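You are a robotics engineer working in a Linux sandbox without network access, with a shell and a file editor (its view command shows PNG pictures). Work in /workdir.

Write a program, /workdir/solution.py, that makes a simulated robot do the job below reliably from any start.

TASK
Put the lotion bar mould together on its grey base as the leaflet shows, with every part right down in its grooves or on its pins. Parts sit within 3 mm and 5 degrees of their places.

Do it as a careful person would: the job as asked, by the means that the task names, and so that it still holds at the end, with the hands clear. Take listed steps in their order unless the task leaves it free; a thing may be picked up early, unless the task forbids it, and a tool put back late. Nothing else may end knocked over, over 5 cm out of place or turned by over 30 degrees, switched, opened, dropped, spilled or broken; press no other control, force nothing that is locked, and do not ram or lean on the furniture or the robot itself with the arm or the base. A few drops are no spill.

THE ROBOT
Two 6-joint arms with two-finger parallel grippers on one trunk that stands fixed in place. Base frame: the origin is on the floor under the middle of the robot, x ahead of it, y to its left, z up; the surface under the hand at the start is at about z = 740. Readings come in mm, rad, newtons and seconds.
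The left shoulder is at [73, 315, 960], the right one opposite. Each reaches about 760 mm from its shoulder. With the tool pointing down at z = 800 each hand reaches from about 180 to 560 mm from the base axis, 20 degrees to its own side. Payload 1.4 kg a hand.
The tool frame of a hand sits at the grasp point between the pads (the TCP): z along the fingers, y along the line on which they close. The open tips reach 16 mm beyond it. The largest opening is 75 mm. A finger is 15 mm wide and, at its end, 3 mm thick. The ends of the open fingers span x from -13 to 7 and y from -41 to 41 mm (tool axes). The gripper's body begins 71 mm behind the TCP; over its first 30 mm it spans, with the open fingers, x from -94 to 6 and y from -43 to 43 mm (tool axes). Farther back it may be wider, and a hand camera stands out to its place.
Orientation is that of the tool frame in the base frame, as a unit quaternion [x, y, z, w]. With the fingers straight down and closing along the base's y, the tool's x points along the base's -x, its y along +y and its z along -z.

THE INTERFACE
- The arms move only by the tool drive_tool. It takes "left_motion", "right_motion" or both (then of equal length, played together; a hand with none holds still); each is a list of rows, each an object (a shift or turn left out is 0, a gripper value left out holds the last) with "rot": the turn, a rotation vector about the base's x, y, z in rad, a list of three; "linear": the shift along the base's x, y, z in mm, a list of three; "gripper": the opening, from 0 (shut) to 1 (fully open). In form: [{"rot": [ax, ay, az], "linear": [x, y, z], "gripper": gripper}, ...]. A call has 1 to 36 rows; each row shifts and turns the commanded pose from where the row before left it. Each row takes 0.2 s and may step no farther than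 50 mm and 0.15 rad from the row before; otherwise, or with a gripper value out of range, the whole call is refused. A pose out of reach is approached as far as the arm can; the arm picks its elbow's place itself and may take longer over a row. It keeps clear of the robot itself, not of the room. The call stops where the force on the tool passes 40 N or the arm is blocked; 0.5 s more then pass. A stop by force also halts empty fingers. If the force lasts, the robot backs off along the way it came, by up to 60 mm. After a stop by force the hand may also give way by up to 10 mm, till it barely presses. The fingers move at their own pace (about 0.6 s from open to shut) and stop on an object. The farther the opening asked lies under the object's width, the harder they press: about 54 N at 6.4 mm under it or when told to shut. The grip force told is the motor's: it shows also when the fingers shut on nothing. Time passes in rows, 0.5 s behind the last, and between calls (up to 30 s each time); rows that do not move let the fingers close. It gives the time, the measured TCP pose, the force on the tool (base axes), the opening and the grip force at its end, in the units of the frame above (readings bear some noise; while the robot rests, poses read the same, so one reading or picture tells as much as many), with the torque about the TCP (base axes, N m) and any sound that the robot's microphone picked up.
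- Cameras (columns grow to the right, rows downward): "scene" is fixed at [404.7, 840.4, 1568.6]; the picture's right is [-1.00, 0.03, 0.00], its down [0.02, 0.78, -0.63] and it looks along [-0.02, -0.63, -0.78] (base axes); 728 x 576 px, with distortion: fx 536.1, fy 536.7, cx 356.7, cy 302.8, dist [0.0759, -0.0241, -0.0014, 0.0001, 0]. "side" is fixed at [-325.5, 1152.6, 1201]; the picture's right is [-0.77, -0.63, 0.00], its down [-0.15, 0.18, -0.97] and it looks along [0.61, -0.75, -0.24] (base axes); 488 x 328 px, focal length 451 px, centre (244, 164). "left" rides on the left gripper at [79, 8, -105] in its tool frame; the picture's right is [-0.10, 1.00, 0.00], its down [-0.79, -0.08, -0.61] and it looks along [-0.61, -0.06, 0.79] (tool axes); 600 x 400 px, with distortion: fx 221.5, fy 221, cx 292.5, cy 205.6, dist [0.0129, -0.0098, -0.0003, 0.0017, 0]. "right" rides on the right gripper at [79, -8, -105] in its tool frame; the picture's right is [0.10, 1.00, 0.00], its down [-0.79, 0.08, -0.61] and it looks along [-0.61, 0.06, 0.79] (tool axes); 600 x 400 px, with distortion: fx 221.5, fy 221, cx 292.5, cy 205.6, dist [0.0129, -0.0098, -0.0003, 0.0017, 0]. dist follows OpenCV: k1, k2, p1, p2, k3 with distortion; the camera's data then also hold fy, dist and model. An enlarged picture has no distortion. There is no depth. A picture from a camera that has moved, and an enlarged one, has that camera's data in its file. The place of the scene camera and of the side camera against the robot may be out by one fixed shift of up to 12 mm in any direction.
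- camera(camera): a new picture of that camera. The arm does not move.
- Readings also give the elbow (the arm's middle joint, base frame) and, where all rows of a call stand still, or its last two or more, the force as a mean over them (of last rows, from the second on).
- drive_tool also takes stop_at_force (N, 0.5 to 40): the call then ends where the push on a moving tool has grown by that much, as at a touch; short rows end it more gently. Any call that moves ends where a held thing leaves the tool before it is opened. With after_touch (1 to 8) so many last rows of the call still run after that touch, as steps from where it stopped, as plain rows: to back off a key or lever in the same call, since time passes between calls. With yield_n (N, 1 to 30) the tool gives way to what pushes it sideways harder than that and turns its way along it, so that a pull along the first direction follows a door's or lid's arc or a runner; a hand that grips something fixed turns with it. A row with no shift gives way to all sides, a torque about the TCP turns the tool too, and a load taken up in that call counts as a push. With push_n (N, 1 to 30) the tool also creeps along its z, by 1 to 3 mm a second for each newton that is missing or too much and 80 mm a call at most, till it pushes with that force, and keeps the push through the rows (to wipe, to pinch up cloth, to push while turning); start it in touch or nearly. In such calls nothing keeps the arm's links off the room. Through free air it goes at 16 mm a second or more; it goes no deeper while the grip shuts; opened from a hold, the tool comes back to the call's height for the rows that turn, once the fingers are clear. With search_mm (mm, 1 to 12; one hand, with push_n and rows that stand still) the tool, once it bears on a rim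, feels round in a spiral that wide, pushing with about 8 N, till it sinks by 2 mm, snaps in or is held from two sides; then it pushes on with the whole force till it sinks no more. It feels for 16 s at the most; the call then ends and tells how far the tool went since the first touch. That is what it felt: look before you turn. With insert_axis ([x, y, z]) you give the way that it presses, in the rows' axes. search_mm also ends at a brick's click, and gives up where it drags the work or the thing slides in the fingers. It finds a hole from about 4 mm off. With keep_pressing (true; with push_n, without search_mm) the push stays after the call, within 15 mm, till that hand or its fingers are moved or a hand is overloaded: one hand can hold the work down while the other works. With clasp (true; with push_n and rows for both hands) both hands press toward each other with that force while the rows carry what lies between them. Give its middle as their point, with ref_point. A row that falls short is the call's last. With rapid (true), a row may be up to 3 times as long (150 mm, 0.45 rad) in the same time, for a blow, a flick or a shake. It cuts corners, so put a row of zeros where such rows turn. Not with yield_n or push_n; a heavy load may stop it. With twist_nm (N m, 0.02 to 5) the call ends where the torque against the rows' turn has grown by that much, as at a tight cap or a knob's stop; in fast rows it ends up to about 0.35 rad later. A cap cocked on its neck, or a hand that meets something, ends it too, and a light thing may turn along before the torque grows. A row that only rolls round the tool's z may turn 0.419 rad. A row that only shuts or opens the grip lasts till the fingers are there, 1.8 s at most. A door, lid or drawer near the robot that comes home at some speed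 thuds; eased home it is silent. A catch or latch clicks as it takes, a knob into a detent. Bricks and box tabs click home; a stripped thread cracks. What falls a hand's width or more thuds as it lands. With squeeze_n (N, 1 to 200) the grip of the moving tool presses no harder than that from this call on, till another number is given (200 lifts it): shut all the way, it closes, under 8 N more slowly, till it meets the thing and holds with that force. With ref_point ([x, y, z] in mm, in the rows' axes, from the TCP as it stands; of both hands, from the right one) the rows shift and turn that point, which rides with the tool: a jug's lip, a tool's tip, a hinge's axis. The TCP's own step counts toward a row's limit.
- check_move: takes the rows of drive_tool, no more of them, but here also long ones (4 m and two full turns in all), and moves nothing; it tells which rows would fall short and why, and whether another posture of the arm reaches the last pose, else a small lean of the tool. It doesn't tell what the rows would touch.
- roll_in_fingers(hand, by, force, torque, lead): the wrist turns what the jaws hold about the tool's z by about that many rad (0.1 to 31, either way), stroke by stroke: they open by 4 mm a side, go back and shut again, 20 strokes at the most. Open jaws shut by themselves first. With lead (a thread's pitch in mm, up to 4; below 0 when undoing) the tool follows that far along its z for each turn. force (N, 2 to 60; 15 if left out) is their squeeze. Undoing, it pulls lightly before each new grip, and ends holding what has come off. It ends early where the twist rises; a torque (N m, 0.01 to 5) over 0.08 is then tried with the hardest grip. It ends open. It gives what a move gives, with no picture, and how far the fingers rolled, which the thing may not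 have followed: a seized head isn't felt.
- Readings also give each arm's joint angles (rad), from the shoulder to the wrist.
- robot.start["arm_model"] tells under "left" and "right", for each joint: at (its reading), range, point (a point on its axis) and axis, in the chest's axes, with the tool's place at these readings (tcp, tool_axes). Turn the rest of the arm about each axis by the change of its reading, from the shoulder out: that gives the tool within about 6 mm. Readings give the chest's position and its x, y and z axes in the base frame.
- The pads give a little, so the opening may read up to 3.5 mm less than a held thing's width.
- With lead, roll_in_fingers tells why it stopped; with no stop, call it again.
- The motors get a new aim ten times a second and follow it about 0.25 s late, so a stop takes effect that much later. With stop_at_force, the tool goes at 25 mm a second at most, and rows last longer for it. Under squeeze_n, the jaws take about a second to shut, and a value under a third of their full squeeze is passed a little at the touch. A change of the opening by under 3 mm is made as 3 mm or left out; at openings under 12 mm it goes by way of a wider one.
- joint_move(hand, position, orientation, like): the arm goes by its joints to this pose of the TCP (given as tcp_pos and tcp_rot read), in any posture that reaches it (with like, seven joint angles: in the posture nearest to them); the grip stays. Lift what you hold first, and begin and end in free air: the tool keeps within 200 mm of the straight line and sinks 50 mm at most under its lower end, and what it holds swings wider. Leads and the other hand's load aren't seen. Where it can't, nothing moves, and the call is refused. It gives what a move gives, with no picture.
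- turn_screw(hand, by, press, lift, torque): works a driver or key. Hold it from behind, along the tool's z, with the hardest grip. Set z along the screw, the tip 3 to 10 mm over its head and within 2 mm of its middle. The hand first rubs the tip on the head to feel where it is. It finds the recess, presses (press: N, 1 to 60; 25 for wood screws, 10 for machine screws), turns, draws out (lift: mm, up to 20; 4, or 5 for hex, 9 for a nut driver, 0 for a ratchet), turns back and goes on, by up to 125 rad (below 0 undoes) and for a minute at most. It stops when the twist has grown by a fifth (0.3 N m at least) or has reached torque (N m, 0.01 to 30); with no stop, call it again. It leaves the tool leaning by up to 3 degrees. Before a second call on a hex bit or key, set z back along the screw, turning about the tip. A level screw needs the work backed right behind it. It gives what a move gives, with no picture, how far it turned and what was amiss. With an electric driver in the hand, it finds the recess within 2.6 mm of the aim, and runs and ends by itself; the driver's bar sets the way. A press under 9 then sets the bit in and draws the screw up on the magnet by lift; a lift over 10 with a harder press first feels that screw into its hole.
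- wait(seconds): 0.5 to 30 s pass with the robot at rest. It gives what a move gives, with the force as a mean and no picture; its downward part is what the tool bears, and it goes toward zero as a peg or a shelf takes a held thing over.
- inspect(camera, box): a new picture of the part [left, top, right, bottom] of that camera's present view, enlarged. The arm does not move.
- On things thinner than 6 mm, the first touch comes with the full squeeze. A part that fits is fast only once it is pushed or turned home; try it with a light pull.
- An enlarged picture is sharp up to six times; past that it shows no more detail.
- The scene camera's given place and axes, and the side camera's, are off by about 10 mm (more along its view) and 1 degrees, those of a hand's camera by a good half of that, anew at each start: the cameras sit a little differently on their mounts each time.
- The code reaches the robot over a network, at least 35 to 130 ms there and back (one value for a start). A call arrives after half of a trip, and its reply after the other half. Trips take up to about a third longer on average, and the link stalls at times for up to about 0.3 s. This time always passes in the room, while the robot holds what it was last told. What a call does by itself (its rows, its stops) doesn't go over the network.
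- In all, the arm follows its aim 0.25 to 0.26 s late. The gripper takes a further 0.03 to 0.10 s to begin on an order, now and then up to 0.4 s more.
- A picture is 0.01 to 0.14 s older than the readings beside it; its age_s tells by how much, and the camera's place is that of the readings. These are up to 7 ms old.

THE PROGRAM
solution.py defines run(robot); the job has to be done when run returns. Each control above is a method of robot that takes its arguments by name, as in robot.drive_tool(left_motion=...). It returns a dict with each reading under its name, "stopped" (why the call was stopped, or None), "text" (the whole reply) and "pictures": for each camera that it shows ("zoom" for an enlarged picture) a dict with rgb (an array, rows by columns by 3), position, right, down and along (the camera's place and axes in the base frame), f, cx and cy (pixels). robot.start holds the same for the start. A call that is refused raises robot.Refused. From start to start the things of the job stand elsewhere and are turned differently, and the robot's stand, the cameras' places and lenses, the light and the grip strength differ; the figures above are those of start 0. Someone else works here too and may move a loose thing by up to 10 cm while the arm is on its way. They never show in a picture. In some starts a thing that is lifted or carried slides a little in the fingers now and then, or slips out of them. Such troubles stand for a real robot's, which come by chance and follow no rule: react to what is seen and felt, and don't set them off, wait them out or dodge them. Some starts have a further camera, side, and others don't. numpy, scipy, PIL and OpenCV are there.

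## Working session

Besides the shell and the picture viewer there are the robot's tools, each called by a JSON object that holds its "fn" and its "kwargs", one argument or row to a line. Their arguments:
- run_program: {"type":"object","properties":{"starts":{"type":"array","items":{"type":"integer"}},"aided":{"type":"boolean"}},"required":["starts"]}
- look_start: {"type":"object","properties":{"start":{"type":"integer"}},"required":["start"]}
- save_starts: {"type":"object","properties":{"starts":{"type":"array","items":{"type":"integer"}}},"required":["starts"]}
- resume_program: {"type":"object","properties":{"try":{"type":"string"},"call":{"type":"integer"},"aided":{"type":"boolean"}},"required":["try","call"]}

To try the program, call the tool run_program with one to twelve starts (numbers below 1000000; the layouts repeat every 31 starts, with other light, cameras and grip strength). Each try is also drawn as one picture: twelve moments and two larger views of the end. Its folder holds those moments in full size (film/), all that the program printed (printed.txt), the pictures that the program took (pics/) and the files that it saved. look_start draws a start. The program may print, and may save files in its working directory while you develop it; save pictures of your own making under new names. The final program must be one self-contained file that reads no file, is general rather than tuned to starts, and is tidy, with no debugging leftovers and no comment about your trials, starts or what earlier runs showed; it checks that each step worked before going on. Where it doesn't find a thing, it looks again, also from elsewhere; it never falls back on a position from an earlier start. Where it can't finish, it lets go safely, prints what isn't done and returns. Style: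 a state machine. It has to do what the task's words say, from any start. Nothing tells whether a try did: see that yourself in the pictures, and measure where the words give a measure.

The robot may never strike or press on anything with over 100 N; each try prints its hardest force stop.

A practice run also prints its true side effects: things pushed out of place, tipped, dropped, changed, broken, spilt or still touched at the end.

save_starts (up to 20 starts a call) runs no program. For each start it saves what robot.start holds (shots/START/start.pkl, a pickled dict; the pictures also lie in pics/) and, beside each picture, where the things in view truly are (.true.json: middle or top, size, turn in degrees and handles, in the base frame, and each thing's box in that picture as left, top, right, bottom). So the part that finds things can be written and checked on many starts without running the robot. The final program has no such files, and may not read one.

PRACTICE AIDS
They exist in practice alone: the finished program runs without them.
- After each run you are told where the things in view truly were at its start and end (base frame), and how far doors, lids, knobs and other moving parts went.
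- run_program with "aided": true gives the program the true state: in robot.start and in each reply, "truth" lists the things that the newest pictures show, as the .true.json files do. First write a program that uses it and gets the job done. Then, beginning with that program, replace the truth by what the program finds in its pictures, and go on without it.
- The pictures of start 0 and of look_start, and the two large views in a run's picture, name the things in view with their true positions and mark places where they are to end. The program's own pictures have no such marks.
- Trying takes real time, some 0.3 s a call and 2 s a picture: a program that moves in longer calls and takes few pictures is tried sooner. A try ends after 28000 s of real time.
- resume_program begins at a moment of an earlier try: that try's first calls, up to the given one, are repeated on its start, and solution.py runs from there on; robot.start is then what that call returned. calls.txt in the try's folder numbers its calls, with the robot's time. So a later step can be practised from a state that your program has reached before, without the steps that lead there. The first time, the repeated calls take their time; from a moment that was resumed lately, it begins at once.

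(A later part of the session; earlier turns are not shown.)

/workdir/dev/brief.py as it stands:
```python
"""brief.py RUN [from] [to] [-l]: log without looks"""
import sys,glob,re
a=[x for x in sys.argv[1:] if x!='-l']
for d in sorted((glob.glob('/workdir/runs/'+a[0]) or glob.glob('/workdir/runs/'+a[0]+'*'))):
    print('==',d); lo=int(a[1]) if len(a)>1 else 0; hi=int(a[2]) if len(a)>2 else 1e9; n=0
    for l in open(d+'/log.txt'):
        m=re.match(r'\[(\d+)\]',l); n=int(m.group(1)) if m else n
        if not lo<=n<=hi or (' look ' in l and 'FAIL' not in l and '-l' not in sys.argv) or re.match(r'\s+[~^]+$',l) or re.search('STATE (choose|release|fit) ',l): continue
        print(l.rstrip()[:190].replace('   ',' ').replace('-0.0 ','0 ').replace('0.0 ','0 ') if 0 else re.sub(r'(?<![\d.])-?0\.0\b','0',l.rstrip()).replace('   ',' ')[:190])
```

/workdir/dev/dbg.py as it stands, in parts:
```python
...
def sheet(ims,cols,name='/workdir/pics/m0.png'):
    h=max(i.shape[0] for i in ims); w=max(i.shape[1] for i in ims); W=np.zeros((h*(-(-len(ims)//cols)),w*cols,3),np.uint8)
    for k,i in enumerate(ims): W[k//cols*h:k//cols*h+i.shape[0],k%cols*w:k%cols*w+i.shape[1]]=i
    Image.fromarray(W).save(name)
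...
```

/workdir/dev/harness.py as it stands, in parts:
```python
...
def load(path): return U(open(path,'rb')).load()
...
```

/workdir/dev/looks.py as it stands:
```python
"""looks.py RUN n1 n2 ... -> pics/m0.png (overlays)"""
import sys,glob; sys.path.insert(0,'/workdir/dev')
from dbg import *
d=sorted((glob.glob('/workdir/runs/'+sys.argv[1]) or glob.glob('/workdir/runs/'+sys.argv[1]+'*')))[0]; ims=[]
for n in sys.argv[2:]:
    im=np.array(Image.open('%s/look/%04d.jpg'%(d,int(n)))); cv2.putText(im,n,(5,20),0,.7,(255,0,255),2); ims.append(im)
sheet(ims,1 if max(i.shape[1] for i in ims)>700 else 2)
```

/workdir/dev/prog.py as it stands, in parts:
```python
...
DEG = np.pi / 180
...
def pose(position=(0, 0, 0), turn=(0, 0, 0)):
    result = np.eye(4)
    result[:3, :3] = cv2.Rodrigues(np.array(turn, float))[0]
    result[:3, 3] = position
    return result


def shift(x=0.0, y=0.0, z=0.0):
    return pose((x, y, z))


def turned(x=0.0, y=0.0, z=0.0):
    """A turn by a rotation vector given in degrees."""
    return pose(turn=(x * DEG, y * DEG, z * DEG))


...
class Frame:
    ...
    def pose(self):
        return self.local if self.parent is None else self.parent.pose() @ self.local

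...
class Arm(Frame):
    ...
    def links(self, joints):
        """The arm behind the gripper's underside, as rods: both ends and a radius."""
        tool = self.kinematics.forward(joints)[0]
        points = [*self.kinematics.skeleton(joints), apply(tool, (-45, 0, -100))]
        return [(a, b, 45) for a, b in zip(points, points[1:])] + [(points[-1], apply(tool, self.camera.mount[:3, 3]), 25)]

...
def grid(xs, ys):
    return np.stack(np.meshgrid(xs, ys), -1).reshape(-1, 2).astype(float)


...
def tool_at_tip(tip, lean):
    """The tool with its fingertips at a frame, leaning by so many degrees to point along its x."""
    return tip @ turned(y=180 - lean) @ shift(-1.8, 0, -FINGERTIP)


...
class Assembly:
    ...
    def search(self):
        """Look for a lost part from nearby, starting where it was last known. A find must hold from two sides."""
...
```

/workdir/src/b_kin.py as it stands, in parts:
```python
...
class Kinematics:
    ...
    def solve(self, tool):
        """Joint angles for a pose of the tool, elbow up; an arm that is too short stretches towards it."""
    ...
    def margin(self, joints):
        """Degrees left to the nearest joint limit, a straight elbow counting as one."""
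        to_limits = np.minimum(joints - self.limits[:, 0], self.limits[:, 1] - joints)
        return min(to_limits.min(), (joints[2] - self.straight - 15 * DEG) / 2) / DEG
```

```bash
cd /workdir; python3 dev/brief.py 033_start45 0 384 | grep "guess\|wall at" | cut -c1-200; ls runs/033_start45/look | grep guess; python3 - <<'EOF'
import sys; sys.path.insert(0,'/workdir/dev')
from dbg import *
import glob
fs=sorted(glob.glob('/workdir/runs/033_start45/look/03[78]*_guess*.jpg'))
ims=[np.array(Image.open(f)) for f in fs]
sheet(ims,1)
EOF
```

```text
[254] STATE pick t=271 real=382 left wall at (0 147.0 0.1 | 0.1 -0.2 0) seat (87.0 0 20.0 | 0 0 -90.0) cost 0 approach (-15.6 0 38.0 | 0 -12.0 0) open 30 depth 20
[285] guess wall near [ -2. 148.] score 6.0 match 0.92 par 0 (-4.4 146.5 -0.2 | -0.7 -0.4 0.2) mid [ -4. 147.  21.]
[288] guess wall near [ -2. 148.] score 7.5 match 0.82 par 38 (-4.6 147.1 0 | 0.3 0.3 -180.0) mid [ -5. 147.  21.]
[297] STATE pick t=328 real=481 left wall at (-4.6 147.1 0 | 0.3 0.3 -180.0) seat (87.0 0 20.0 | 0 0 -90.0) cost 0 approach (15.6 0 38.0 | 18.8 0 179.0) open 30 depth 20
[349] STATE pick t=376 real=550 left wall at (0 196.1 0.1 | 0 -0.1 0) seat (0 87.0 20.0 | 0 0 0) cost 0 approach (-15.6 0 38.0 | 0 -12.0 0) open 30 depth 20
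[377] guess wall near [ -5. 198.] score 3.2 match 0.57 par 35 (82.3 344.7 1.3 | -1.1 -0.9 62.7) mid [ 82. 345.  22.]
[380] guess wall near [ -5. 198.] score 3.8 match 0.56 par 56 (82.4 344.1 0.9 | -0.7 -0.6 62.5) mid [ 82. 344.  22.]
[383] guess wall near [ -5. 198.] score 6.8 match 0.88 par 30 (-1.9 189.0 8.9 | 0.6 127.6 126.8) mid [ -2. 210. 9.]
0285_guess4.jpg
0288_guess4.jpg
0377_guess5.jpg
0380_guess5.jpg
0383_guess5.jpg
```

View /workdir/pics/m0.png

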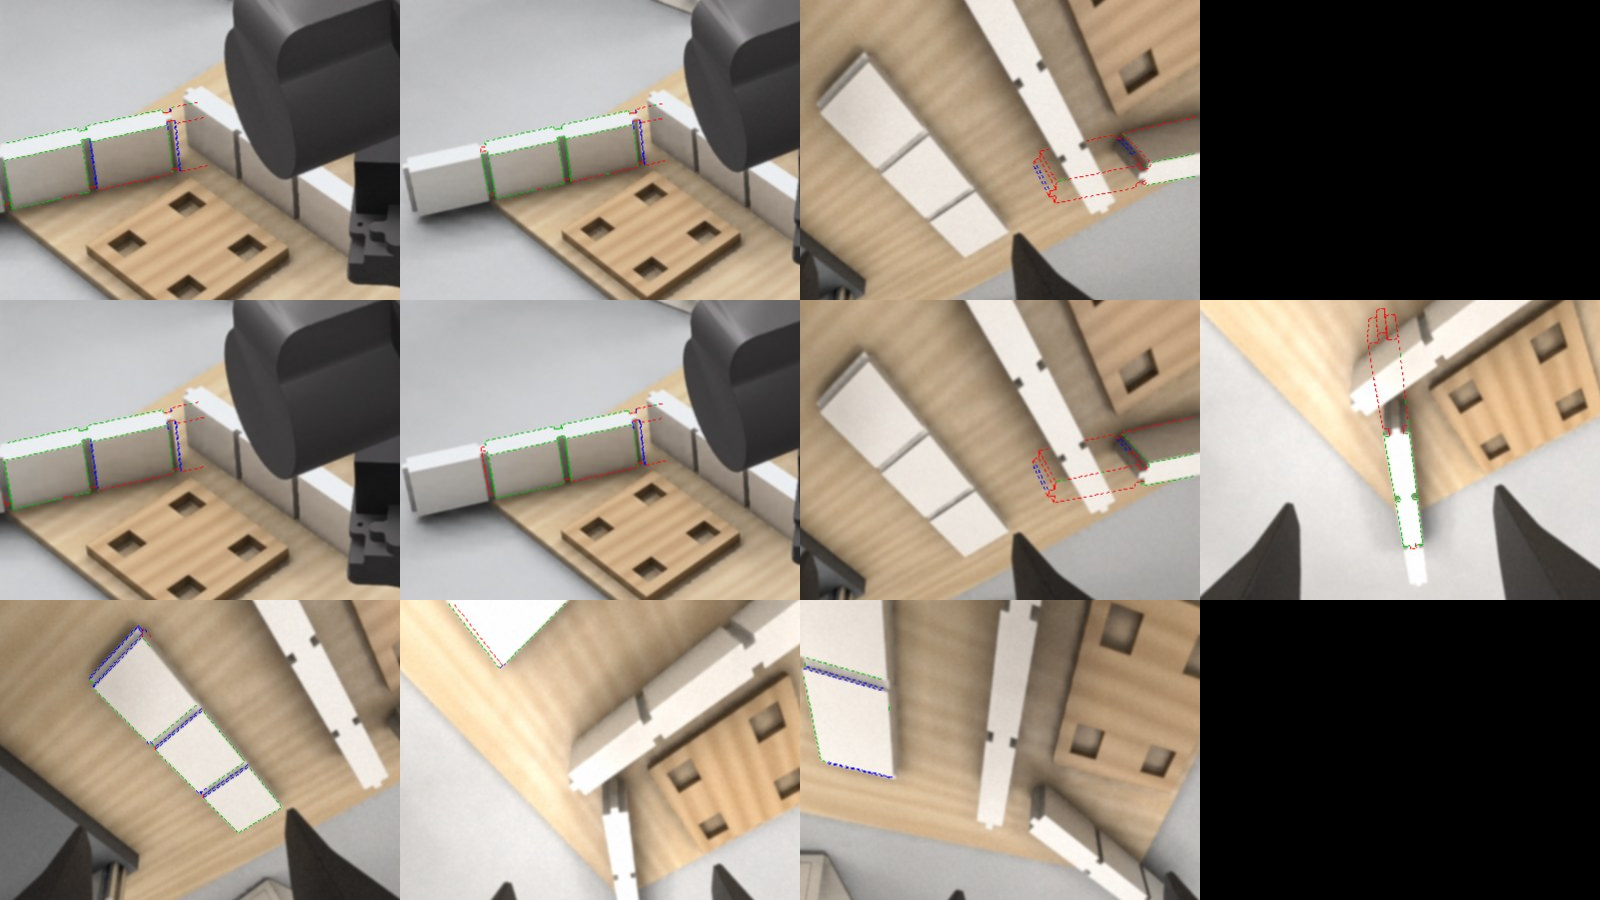

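```bash
cd /workdir; python3 dev/brief.py 033_start45 0 16 -l | cut -c1-200;  python3 dev/brief.py 033_start45 364 384 -l | grep " look" | cut -c1-200; python3 dev/looks.py 033_start45 6 8
```

```text
== /workdir/runs/033_start45
[0] STATE calibrate t=0 real=0
[2] STATE find_kit t=0 real=1
[4] locate scene False
[6] locate left False
[9] locate right True be0.96/130 bd0.73/253 wl0.96/43 wl0.90/35 wl0.03/27 wl0.97/13 tr0.93/76 pr0.88/67 tr0.81/67 pr0.85/73 lr0.90/71 lr0.97/33
[9] STATE survey t=22 real=17
[12] look s  be0.96/27 bd0.71/340 ct0.73/115 ct0.73/106 ct0.63/130 ct0.71/130 wl0.93/69
[14] look s  be1.00/15 bd0.67/337 ct0.70/83 ct0.71/90 ct0.68/94 ct0.68/111 wl0.95/22
[16] look s  be0.82/60 bd0.65/64
[368] look s  bd0.78/381 wl0.94/33
[370] look s  bd0.78/377 wl0.93/30
[372] look s  be1.00/27 bd0.70/77 ct0.57/48
[374] look s  be1.00/25 bd0.70/77 ct0.55/48
[377] look l  be0.72/126 bd0.64/246 ct0.86/79 ct0.85/51 wl0.14/254 wl0.95/233 tr0.98/21 tip [  1.2 231.9 140.5] w75.0
[380] look l  bd0.69/295 wl0.00/165 wl0.95/323 tip [ 99.8 304.4 139.8] w75.0
[383] look l  bd0.51/363 wl0.02/219 wl0.94/253 tip [ 76.7 334.5 141.7] w75.0Traceback (most recent call last):
  File "/workdir/dev/looks.py", line 6, in <module>
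    im=np.array(Image.open('%s/look/%04d.jpg'%(d,int(n)))); cv2.putText(im,n,(5,20),0,.7,(255,0,255),2); ims.append(im)
                ~~~~~~~~~~^^^^^^^^^^^^^^^^^^^^^^^^^^^^^^^
    fp = builtins.open(filename, "rb")
FileNotFoundError: [Errno 2] No such file or directory: '/workdir/runs/033_start45/look/0008.jpg'
```

View /workdir/pics/m0.png

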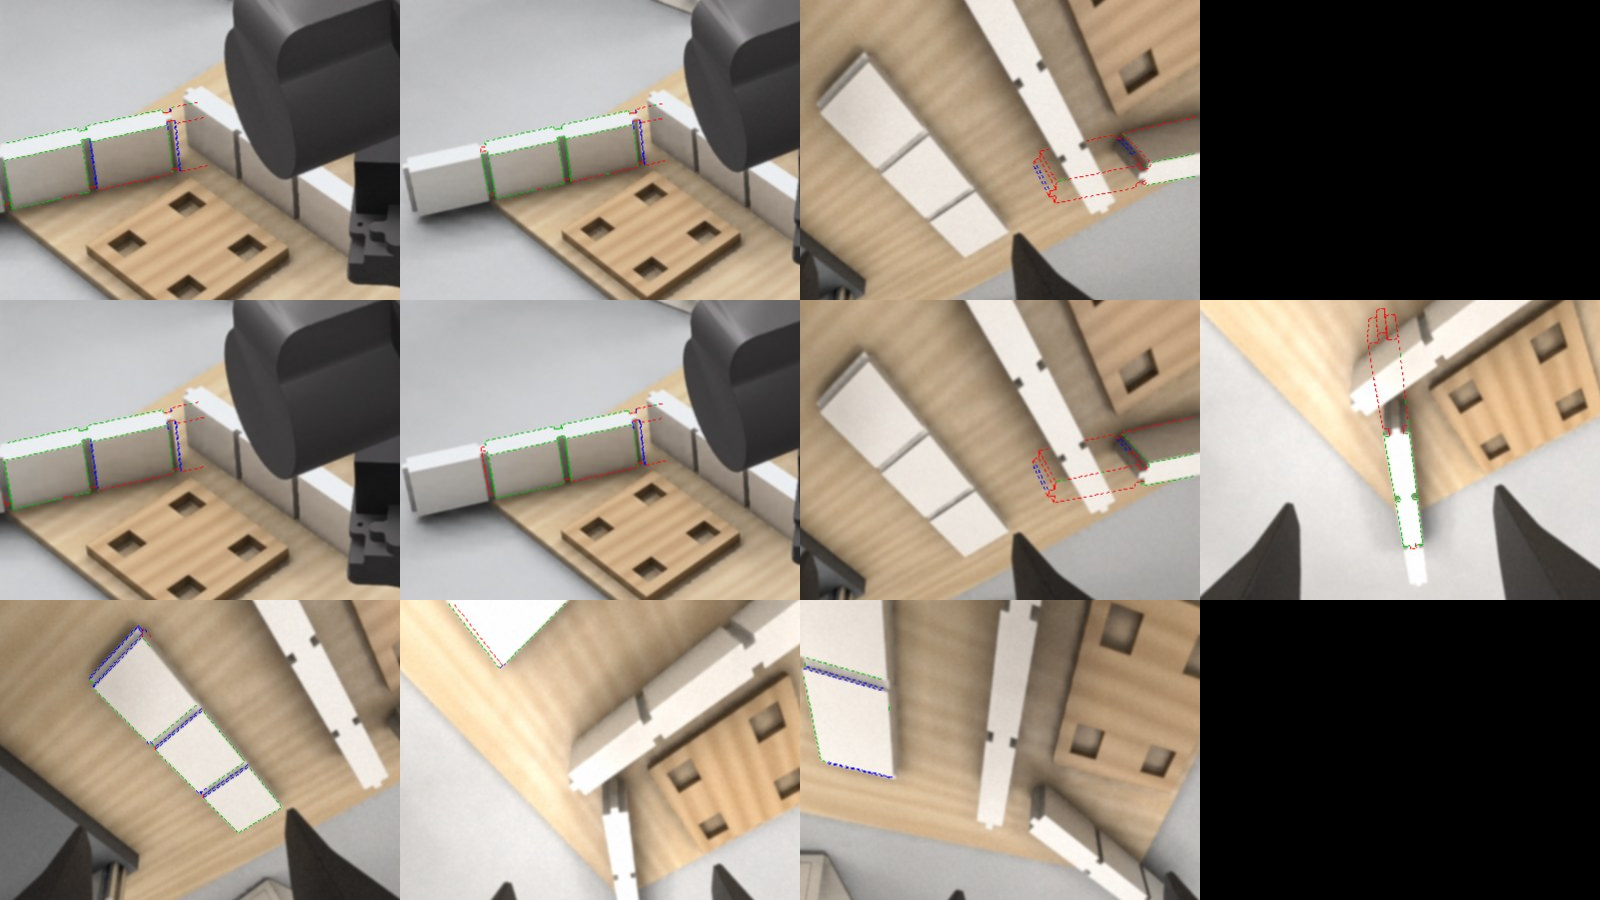

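```bash
cd /workdir; python3 dev/looks.py 033_start45 4 12; head -14 runs/033_start45/calls.txt | tr '\n' ';'; python3 - <<'EOF'
import sys; sys.path.insert(0,'/workdir/dev')
from replay import *
class R: Refused=KeyError
harness.RB=R
for f in ('0002_find_kit','0009_survey'):
    A=harness.load(f'/workdir/runs/033_start45/ck/{f}.pkl')
    for a in A.arms: print(f,a.name,harness.vec(a.pose()),(a.joints/DEG).round(0),a.kinematics.points[0].round(0))
    print(harness.vec(A.overseer.pose()))
EOF
```

```text
1 0.1 s inspect;2 0.2 s inspect;3 4.1 s drive_tool;4 4.2 s inspect;5 10.8 s drive_tool;6 10.9 s inspect;7 16.1 s drive_tool;8 21.8 s drive_tool;9 21.9 s inspect;10 28.1 s drive_tool;11 28.2 s inspect;12 28.3 s inspect;13 28.6 s inspect;14 28.7 s inspect;0002_find_kit left (278.5 335.3 1029.2 | 0.7 179.9 -0.2) [-8. -1. 94. 87. 90. -8.] [ 60. 300. 919.]
0002_find_kit right (309.6 -374.5 996.4 | -0.2 -179.7 0.8) [-14.   7.  94.  80.  91. -14.] [  60. -300.  919.]
(-225.9 1009.3 1572.1 | -52.8 135.9 -68.7)
0009_survey left (270.2 469.8 956.9 | 0.4 179.8 0.0) [-34.   7. 102.  70.  90. -34.] [ 60. 300. 919.]
0009_survey right (458.2 -28.4 902.7 | -49.8 163.5 5.3) [34. 54. 42. 74. 90.  0.] [  60. -300.  919.]
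(-225.9 1009.3 1572.1 | -52.8 135.9 -68.7)
```

View /workdir/pics/m0.png

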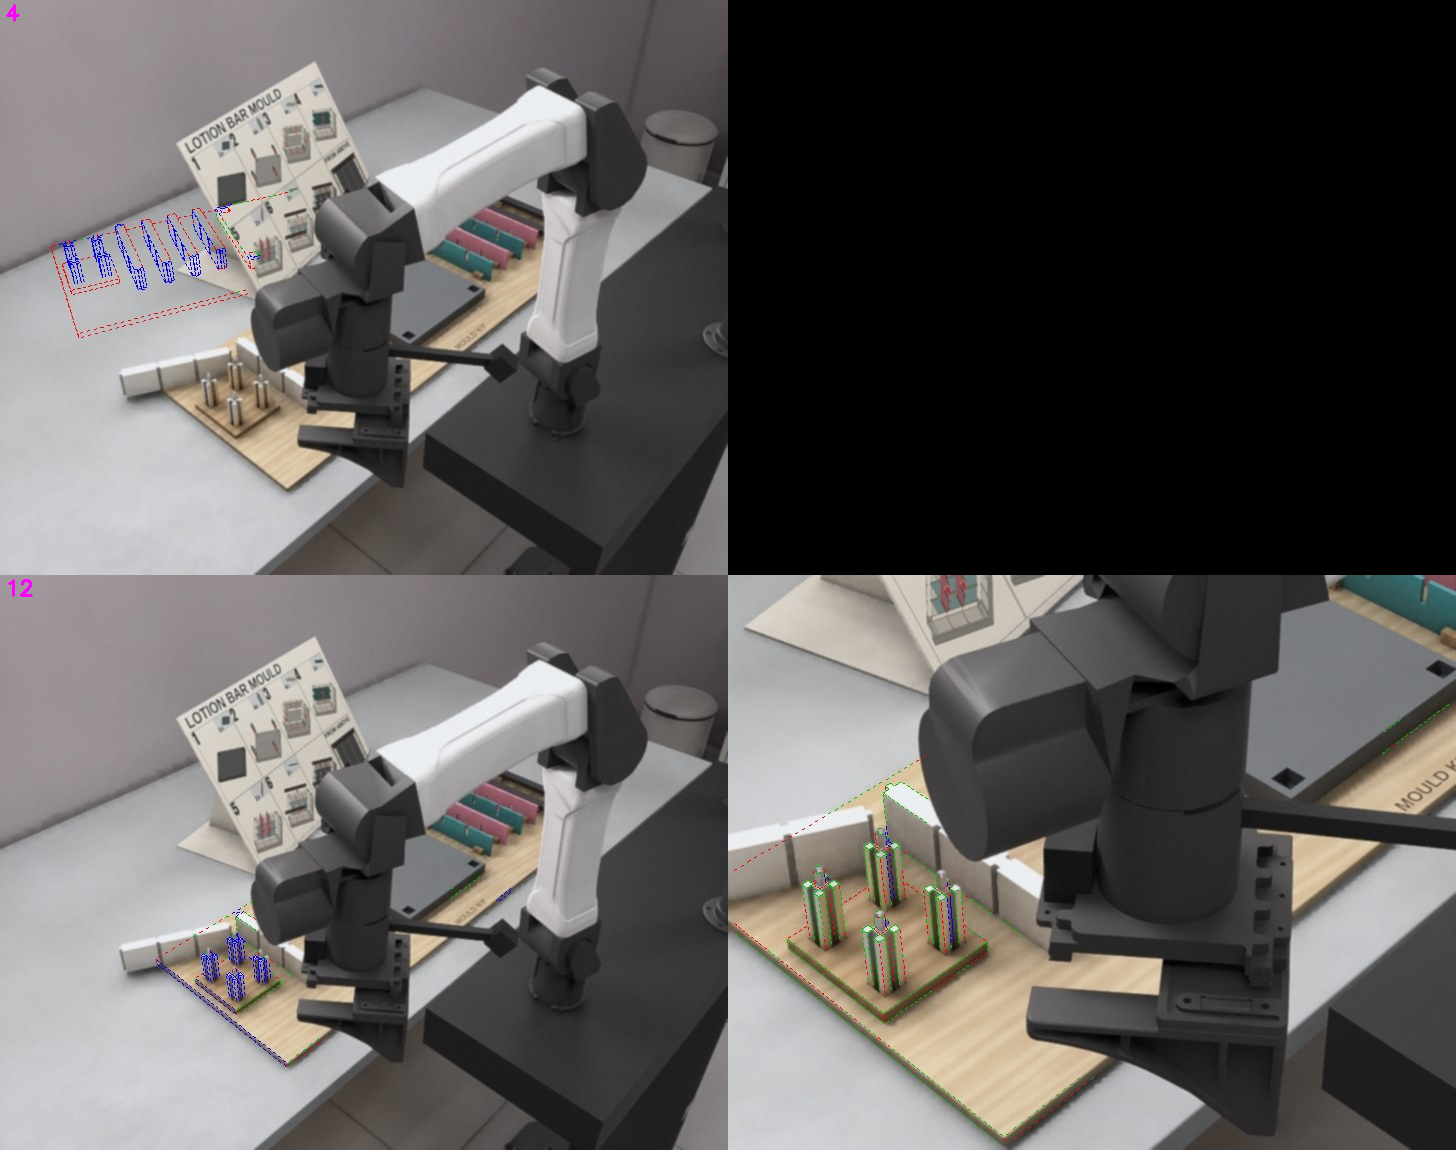

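```bash
cd /workdir; python3 - <<'EOF'
import sys,glob,json,re,numpy as np
sys.path.insert(0,'/workdir/dev')
import pickle
rows={}
for f in glob.glob('shots/*/start.pkl'):
    s=pickle.load(open(f,'rb')); p=s['pictures']['scene']; rows[int(f.split('/')[1])]=(np.round(p['position']),np.round(p['along'],2),round(p['f']),'side' in s['pictures'])
for f in glob.glob('runs/03*_start*/pics/000_scene.json'):
    n=int(re.search(r'start(\d+)',f).group(1)); p=json.load(open(f)); rows.setdefault(n,(np.round(p['position']),np.round(p['along'],2),round(p['f']),None))
print(len(rows))
for n in sorted(rows): print(n,*rows[n],sep=' ',end=' ; ' if n%2==0 else '\n')
EOF
grep -c "locate scene False" runs/0{27,28,29,30,31,32,33}_*/log.txt | grep -v ":0"; python3 - <<'EOF'
import pickle,numpy as np,glob
s=pickle.load(open(sorted(glob.glob('/workdir/shots/*/start.pkl'))[0],'rb')); print(np.round(np.array(s['arm_model']['left']['range'])*57.3))
EOF
```

```text
41
0 [ 405.  840. 1569.] [-0.02 -0.63 -0.78] 536 True ; 1 [ 340. 1059. 1711.] [ 0.13 -0.76 -0.64] 791 True
2 [ 377.  645. 1658.] [ 0.15 -0.54 -0.83] 569 True ; 3 [ 242.  927. 1412.] [ 0.32 -0.7  -0.64] 594 True
4 [ 562.  783. 1515.] [-0.15 -0.67 -0.73] 648 True ; 5 [ 306.  524. 1705.] [ 0.2  -0.53 -0.83] 702 True
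6 [ 373. -619. 1588.] [ 0.15  0.62 -0.77] 540 True ; 7 [ 126.  714. 1556.] [ 0.38 -0.51 -0.77] 639 True
8 [ 272.  608. 1642.] [ 0.25 -0.56 -0.79] 692 True ; 9 [ 350. -714. 1532.] [ 0.18  0.67 -0.72] 560 True
10 [ 270.  655. 1625.] [ 0.21 -0.58 -0.79] 676 True ; 11 [ 233.  635. 1623.] [ 0.22 -0.57 -0.79] 675 True
12 [ 346.  950. 1444.] [ 0.07 -0.73 -0.68] 569 True ; 13 [  517. -1138.  1702.] [-0.02  0.74 -0.67] 781 True
14 [ 348. -444. 1682.] [ 0.11  0.56 -0.82] 570 True ; 15 [ 595.  836. 1421.] [-0.22 -0.71 -0.67] 643 True
16 [ 508.  720. 1603.] [-0.09 -0.63 -0.77] 666 True ; 17 [ 181.  631. 1621.] [ 0.27 -0.57 -0.78] 702 True
18 [ 234.  584. 1673.] [ 0.29 -0.53 -0.8 ] 737 True ; 19 [ 150.  440. 1687.] [ 0.37 -0.45 -0.81] 772 True
20 [ 397. -624. 1581.] [ 0.12  0.68 -0.72] 589 True ; 21 [ 634.  725. 1541.] [-0.27 -0.62 -0.74] 677 True
22 [ 339.  787. 1461.] [ 0.21 -0.75 -0.63] 740 True ; 23 [ 128. -982. 1694.] [ 0.3   0.71 -0.64] 791 True
24 [ 225. -397. 1701.] [ 0.18  0.53 -0.83] 594 True ; 25 [ 219.  594. 1714.] [ 0.25 -0.43 -0.87] 598 True
26 [  30.  362. 1673.] [ 0.38 -0.38 -0.85] 528 True ; 27 [  99.  431. 1679.] [ 0.28 -0.41 -0.87] 528 True
28 [ 504. -790. 1456.] [ 0.09  0.75 -0.66] 570 True ; 29 [ 346. -626. 1630.] [ 0.14  0.56 -0.82] 522 True
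30 [ 318. -632. 1542.] [ 0.16  0.7  -0.7 ] 621 True ; 38 [  99.  985. 1801.] [ 0.27 -0.62 -0.74] 791 None ; 39 [ 355. -814. 1405.] [ 0.21  0.77 -0.6 ] 628 None
40 [  108. -1174.  2088.] [ 0.23  0.66 -0.72] 791 None ; 41 [ 236.  554. 1695.] [ 0.23 -0.48 -0.85] 686 None
42 [ 731.  601. 1597.] [-0.36 -0.5  -0.79] 672 None ; 43 [  63. -324. 1696.] [ 0.33  0.48 -0.81] 679 None
44 [ 276. -868. 1438.] [ 0.2   0.72 -0.66] 575 None ; 45 [-226. 1009. 1572.] [ 0.54 -0.59 -0.59] 791 None
46 [ 584. 1004. 1788.] [-0.14 -0.65 -0.75] 791 None ; 48 [ 271. -516. 1653.] [ 0.2   0.56 -0.8 ] 606 None ; runs/033_start45/log.txt:1
[[-148.  173.]
 [ -88.  118.]
 [   0.    0.]
 [   2.  175.]
 [ -88.   88.]
 [   2.  178.]
 [-118.  118.]]
```

```bash
cd /workdir; cat > /tmp/t6.py <<'EOF'
import sys; sys.path.insert(0,'/workdir/dev')
from replay import *
class R: Refused=KeyError
harness.RB=R
A=harness.load('/workdir/runs/033_start45/ck/0009_survey.pkl'); arm=A.arms[0]
def hidden(joints,eye,spots):
    rays=spots-eye; rays/=np.linalg.norm(rays,axis=1)[:,None]
    pts=np.concatenate([np.linspace(a,b,8) for a,b,_ in arm.links(joints)])-eye
    d2=(pts**2).sum(1)[None]-(rays@pts.T)**2
    return (d2.min(1)<65**2).mean()
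spots=np.c_[grid(np.arange(300,640,30),np.arange(-520,560,30)),np.full(12*36,770)]
def goal(yaw,r=260,h=959): return tool_at_tip(shift(60,300,h)@turned(z=yaw)@shift(r)@turned(z=-39),0)
cands=[(79,260),(105,260),(130,260),(150,260),(40,260),(-40,260)]
print(cands,[ (arm.kinematics.margin(arm.kinematics.solve(goal(*c)))).round() for c in cands])
for eye in [(405,840,1569),(30,362,1673),(99,431,1679),(126,714,1556),(99,985,1801),(108,1174,2088),(63,324,1696),(-226,1009,1572),(-100,700,1600),(-100,1100,1500),(-300,800,1700),(-400,1000,1500),(-200,400,1750),(242,927,1412)]:
    print(eye,[round(hidden(arm.kinematics.solve(goal(*c)),np.array(eye,float),spots),2) for c in cands])
EOF
cd dev; python3 /tmp/t6.py
```

```text
[(79, 260), (105, 260), (130, 260), (150, 260), (40, 260), (-40, 260)] [np.float64(14.0), np.float64(14.0), np.float64(14.0), np.float64(4.0), np.float64(14.0), np.float64(14.0)]
(405, 840, 1569) [np.float64(0.0), np.float64(0.0), np.float64(0.0), np.float64(0.0), np.float64(0.09), np.float64(0.01)]
(30, 362, 1673) [np.float64(0.0), np.float64(0.0), np.float64(0.0), np.float64(0.0), np.float64(0.2), np.float64(0.34)]
(99, 431, 1679) [np.float64(0.0), np.float64(0.0), np.float64(0.0), np.float64(0.0), np.float64(0.22), np.float64(0.31)]
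(126, 714, 1556) [np.float64(0.02), np.float64(0.0), np.float64(0.0), np.float64(0.0), np.float64(0.56), np.float64(0.28)]
(99, 985, 1801) [np.float64(0.0), np.float64(0.0), np.float64(0.0), np.float64(0.0), np.float64(0.37), np.float64(0.22)]
(108, 1174, 2088) [np.float64(0.0), np.float64(0.0), np.float64(0.0), np.float64(0.0), np.float64(0.23), np.float64(0.19)]
(63, 324, 1696) [np.float64(0.0), np.float64(0.0), np.float64(0.0), np.float64(0.0), np.float64(0.13), np.float64(0.29)]
(-226, 1009, 1572) [np.float64(0.85), np.float64(0.48), np.float64(0.17), np.float64(0.13), np.float64(0.61), np.float64(0.38)]
(-100, 700, 1600) [np.float64(0.53), np.float64(0.14), np.float64(0.04), np.float64(0.03), np.float64(0.66), np.float64(0.46)]
(-100, 1100, 1500) [np.float64(0.7), np.float64(0.11), np.float64(0.01), np.float64(0.0), np.float64(0.52), np.float64(0.22)]
(-300, 800, 1700) [np.float64(0.69), np.float64(0.42), np.float64(0.2), np.float64(0.17), np.float64(0.55), np.float64(0.41)]
(-400, 1000, 1500) [np.float64(0.69), np.float64(0.75), np.float64(0.43), np.float64(0.36), np.float64(0.45), np.float64(0.34)]
(-200, 400, 1750) [np.float64(0.17), np.float64(0.1), np.float64(0.04), np.float64(0.03), np.float64(0.32), np.float64(0.33)]
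(242, 927, 1412) [np.float64(0.0), np.float64(0.0), np.float64(0.0), np.float64(0.0), np.float64(0.61), np.float64(0.07)]
```

{"fn": "save_starts", "kwargs": {
  "starts": [1001,1002,1003,1004,1005,1006,1007,1008,1009,1010,1011,1012,1013,1014,1015,1016,1017,1018,1019,1020]
}}

```text
shots/1001: start.pkl, pics/000_scene.true.json, pics/000_right.true.json, pics/000_left.true.json, pics/000_side.true.json
shots/1002: start.pkl, pics/000_scene.true.json, pics/000_right.true.json, pics/000_left.true.json, pics/000_side.true.json
shots/1003: start.pkl, pics/000_scene.true.json, pics/000_right.true.json, pics/000_left.true.json, pics/000_side.true.json
shots/1004: start.pkl, pics/000_scene.true.json, pics/000_right.true.json, pics/000_left.true.json, pics/000_side.true.json
shots/1005: start.pkl, pics/000_scene.true.json, pics/000_right.true.json, pics/000_left.true.json, pics/000_side.true.json
shots/1006: start.pkl, pics/000_scene.true.json, pics/000_right.true.json, pics/000_left.true.json, pics/000_side.true.json
shots/1007: start.pkl, pics/000_scene.true.json, pics/000_right.true.json, pics/000_left.true.json, pics/000_side.true.json
shots/1008: start.pkl, pics/000_scene.true.json, pics/000_right.true.json, pics/000_left.true.json, pics/000_side.true.json
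shots/1009: start.pkl, pics/000_scene.true.json, pics/000_right.true.json, pics/000_left.true.json, pics/000_side.true.json
shots/1010: start.pkl, pics/000_scene.true.json, pics/000_right.true.json, pics/000_left.true.json, pics/000_side.true.json
shots/1011: start.pkl, pics/000_scene.true.json, pics/000_right.true.json, pics/000_left.true.json, pics/000_side.true.json
shots/1012: start.pkl, pics/000_scene.true.json, pics/000_right.true.json, pics/000_left.true.json, pics/000_side.true.json
shots/1013: start.pkl, pics/000_scene.true.json, pics/000_right.true.json, pics/000_left.true.json, pics/000_side.true.json
shots/1014: start.pkl, pics/000_scene.true.json, pics/000_right.true.json, pics/000_left.true.json, pics/000_side.true.json
shots/1015: start.pkl, pics/000_scene.true.json, pics/000_right.true.json, pics/000_left.true.json, pics/000_side.true.json
shots/1016: start.pkl, pics/000_scene.true.json, pics/000_right.true.json, pics/000_left.true.json, pics/000_side.true.json
shots/1017: start.pkl, pics/000_scene.true.json, pics/000_right.true.json, pics/000_left.true.json, pics/000_side.true.json
shots/1018: start.pkl, pics/000_scene.true.json, pics/000_right.true.json, pics/000_left.true.json, pics/000_side.true.json
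shots/1019: start.pkl, pics/000_scene.true.json, pics/000_right.true.json, pics/000_left.true.json, pics/000_side.true.json
shots/1020: start.pkl, pics/000_scene.true.json, pics/000_right.true.json, pics/000_left.true.json, pics/000_side.true.json
```

{"fn": "save_starts", "kwargs": {
  "starts": [1021,1022,1023,1024,1025,1026,1027,1028,1029,1030,1031,1032,1033,1034,1035,1036,1037,1038,1039,1040]
}}

```text
shots/1021: start.pkl, pics/000_scene.true.json, pics/000_right.true.json, pics/000_left.true.json, pics/000_side.true.json
shots/1022: start.pkl, pics/000_scene.true.json, pics/000_right.true.json, pics/000_left.true.json, pics/000_side.true.json
shots/1023: start.pkl, pics/000_scene.true.json, pics/000_right.true.json, pics/000_left.true.json, pics/000_side.true.json
shots/1024: start.pkl, pics/000_scene.true.json, pics/000_right.true.json, pics/000_left.true.json, pics/000_side.true.json
shots/1025: start.pkl, pics/000_scene.true.json, pics/000_right.true.json, pics/000_left.true.json, pics/000_side.true.json
shots/1026: start.pkl, pics/000_scene.true.json, pics/000_right.true.json, pics/000_left.true.json, pics/000_side.true.json
shots/1027: start.pkl, pics/000_scene.true.json, pics/000_right.true.json, pics/000_left.true.json, pics/000_side.true.json
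shots/1028: start.pkl, pics/000_scene.true.json, pics/000_right.true.json, pics/000_left.true.json, pics/000_side.true.json
shots/1029: start.pkl, pics/000_scene.true.json, pics/000_right.true.json, pics/000_left.true.json, pics/000_side.true.json
shots/1030: start.pkl, pics/000_scene.true.json, pics/000_right.true.json, pics/000_left.true.json, pics/000_side.true.json
shots/1031: start.pkl, pics/000_scene.true.json, pics/000_right.true.json, pics/000_left.true.json, pics/000_side.true.json
shots/1032: start.pkl, pics/000_scene.true.json, pics/000_right.true.json, pics/000_left.true.json, pics/000_side.true.json
shots/1033: start.pkl, pics/000_scene.true.json, pics/000_right.true.json, pics/000_left.true.json, pics/000_side.true.json
shots/1034: start.pkl, pics/000_scene.true.json, pics/000_right.true.json, pics/000_left.true.json, pics/000_side.true.json
shots/1035: start.pkl, pics/000_scene.true.json, pics/000_right.true.json, pics/000_left.true.json, pics/000_side.true.json
shots/1036: start.pkl, pics/000_scene.true.json, pics/000_right.true.json, pics/000_left.true.json, pics/000_side.true.json
shots/1037: start.pkl, pics/000_scene.true.json, pics/000_right.true.json, pics/000_left.true.json, pics/000_side.true.json
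shots/1038: start.pkl, pics/000_scene.true.json, pics/000_right.true.json, pics/000_left.true.json, pics/000_side.true.json
shots/1039: start.pkl, pics/000_scene.true.json, pics/000_right.true.json, pics/000_left.true.json, pics/000_side.true.json
shots/1040: start.pkl, pics/000_scene.true.json, pics/000_right.true.json, pics/000_left.true.json, pics/000_side.true.json
```

{"fn": "save_starts", "kwargs": {
  "starts": [1041,1042,1043,1044,1045,1046,1047,1048,1049,1050,1051,1052,1053,1054,1055,1056,1057,1058,1059,1060]
}}

```text
shots/1041: start.pkl, pics/000_scene.true.json, pics/000_right.true.json, pics/000_left.true.json, pics/000_side.true.json
shots/1042: start.pkl, pics/000_scene.true.json, pics/000_right.true.json, pics/000_left.true.json, pics/000_side.true.json
shots/1043: start.pkl, pics/000_scene.true.json, pics/000_right.true.json, pics/000_left.true.json, pics/000_side.true.json
shots/1044: start.pkl, pics/000_scene.true.json, pics/000_right.true.json, pics/000_left.true.json, pics/000_side.true.json
shots/1045: start.pkl, pics/000_scene.true.json, pics/000_right.true.json, pics/000_left.true.json, pics/000_side.true.json
shots/1046: start.pkl, pics/000_scene.true.json, pics/000_right.true.json, pics/000_left.true.json, pics/000_side.true.json
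shots/1047: start.pkl, pics/000_scene.true.json, pics/000_right.true.json, pics/000_left.true.json, pics/000_side.true.json
shots/1048: start.pkl, pics/000_scene.true.json, pics/000_right.true.json, pics/000_left.true.json, pics/000_side.true.json
shots/1049: start.pkl, pics/000_scene.true.json, pics/000_right.true.json, pics/000_left.true.json, pics/000_side.true.json
shots/1050: start.pkl, pics/000_scene.true.json, pics/000_right.true.json, pics/000_left.true.json, pics/000_side.true.json
shots/1051: start.pkl, pics/000_scene.true.json, pics/000_right.true.json, pics/000_left.true.json, pics/000_side.true.json
shots/1052: start.pkl, pics/000_scene.true.json, pics/000_right.true.json, pics/000_left.true.json, pics/000_side.true.json
shots/1053: start.pkl, pics/000_scene.true.json, pics/000_right.true.json, pics/000_left.true.json, pics/000_side.true.json
shots/1054: start.pkl, pics/000_scene.true.json, pics/000_right.true.json, pics/000_left.true.json, pics/000_side.true.json
shots/1055: start.pkl, pics/000_scene.true.json, pics/000_right.true.json, pics/000_left.true.json, pics/000_side.true.json
shots/1056: start.pkl, pics/000_scene.true.json, pics/000_right.true.json, pics/000_left.true.json, pics/000_side.true.json
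shots/1057: start.pkl, pics/000_scene.true.json, pics/000_right.true.json, pics/000_left.true.json, pics/000_side.true.json
shots/1058: start.pkl, pics/000_scene.true.json, pics/000_right.true.json, pics/000_left.true.json, pics/000_side.true.json
shots/1059: start.pkl, pics/000_scene.true.json, pics/000_right.true.json, pics/000_left.true.json, pics/000_side.true.json
shots/1060: start.pkl, pics/000_scene.true.json, pics/000_right.true.json, pics/000_left.true.json, pics/000_side.true.json
```

```bash
cd /workdir; python3 - <<'EOF'
import sys,glob,json,re,numpy as np,pickle
sys.path.insert(0,'/workdir/dev')
from dbg import *
out=[]; ims=[]
for n in range(1001,1061):
    s=pickle.load(open(f'shots/{n}/start.pkl','rb')); p=s['pictures']['scene']; c=np.array(p['position'])
    out.append((c[0],n,c.round().astype(int).tolist(),'side' in s['pictures'],np.round(s['chest position']).tolist(),p['rgb']))
out.sort(key=lambda o:o[0])
print(' ; '.join('%d %s'%(o[1],o[2]) for o in out[:10]+out[-8:])); print('no side:',[o[1] for o in out if not o[3]]); print(sorted(set(tuple(o[4]) for o in out))[:8])
print(np.percentile([abs(o[2][1]) for o in out],(0,5,50,100)),np.percentile([o[2][2] for o in out],(0,5,50,100)))
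sheet([cv2.resize(np.ascontiguousarray(o[5]),(485,384)) for o in out[:4]+out[-2:]],3)
EOF
```

```text
1035 [-219, 983, 1693] ; 1053 [-129, 935, 1694] ; 1054 [-100, 1126, 1582] ; 1058 [-11, 675, 1973] ; 1050 [24, -1214, 2040] ; 1034 [31, 988, 2264] ; 1008 [36, 445, 1676] ; 1039 [46, 422, 1694] ; 1060 [80, -1023, 2182] ; 1046 [118, -911, 1778] ; 1005 [597, -842, 1501] ; 1047 [635, -653, 1456] ; 1007 [640, 621, 1639] ; 1044 [706, -628, 1511] ; 1023 [730, -517, 1601] ; 1037 [737, -469, 1607] ; 1036 [831, 682, 1938] ; 1027 [877, -582, 1463]
no side: []
[(0.0, 0.0, 960.0)]
[ 408.   467.8  716.  1309. ] [1401.   1428.65 1631.5  2264.  ]
```

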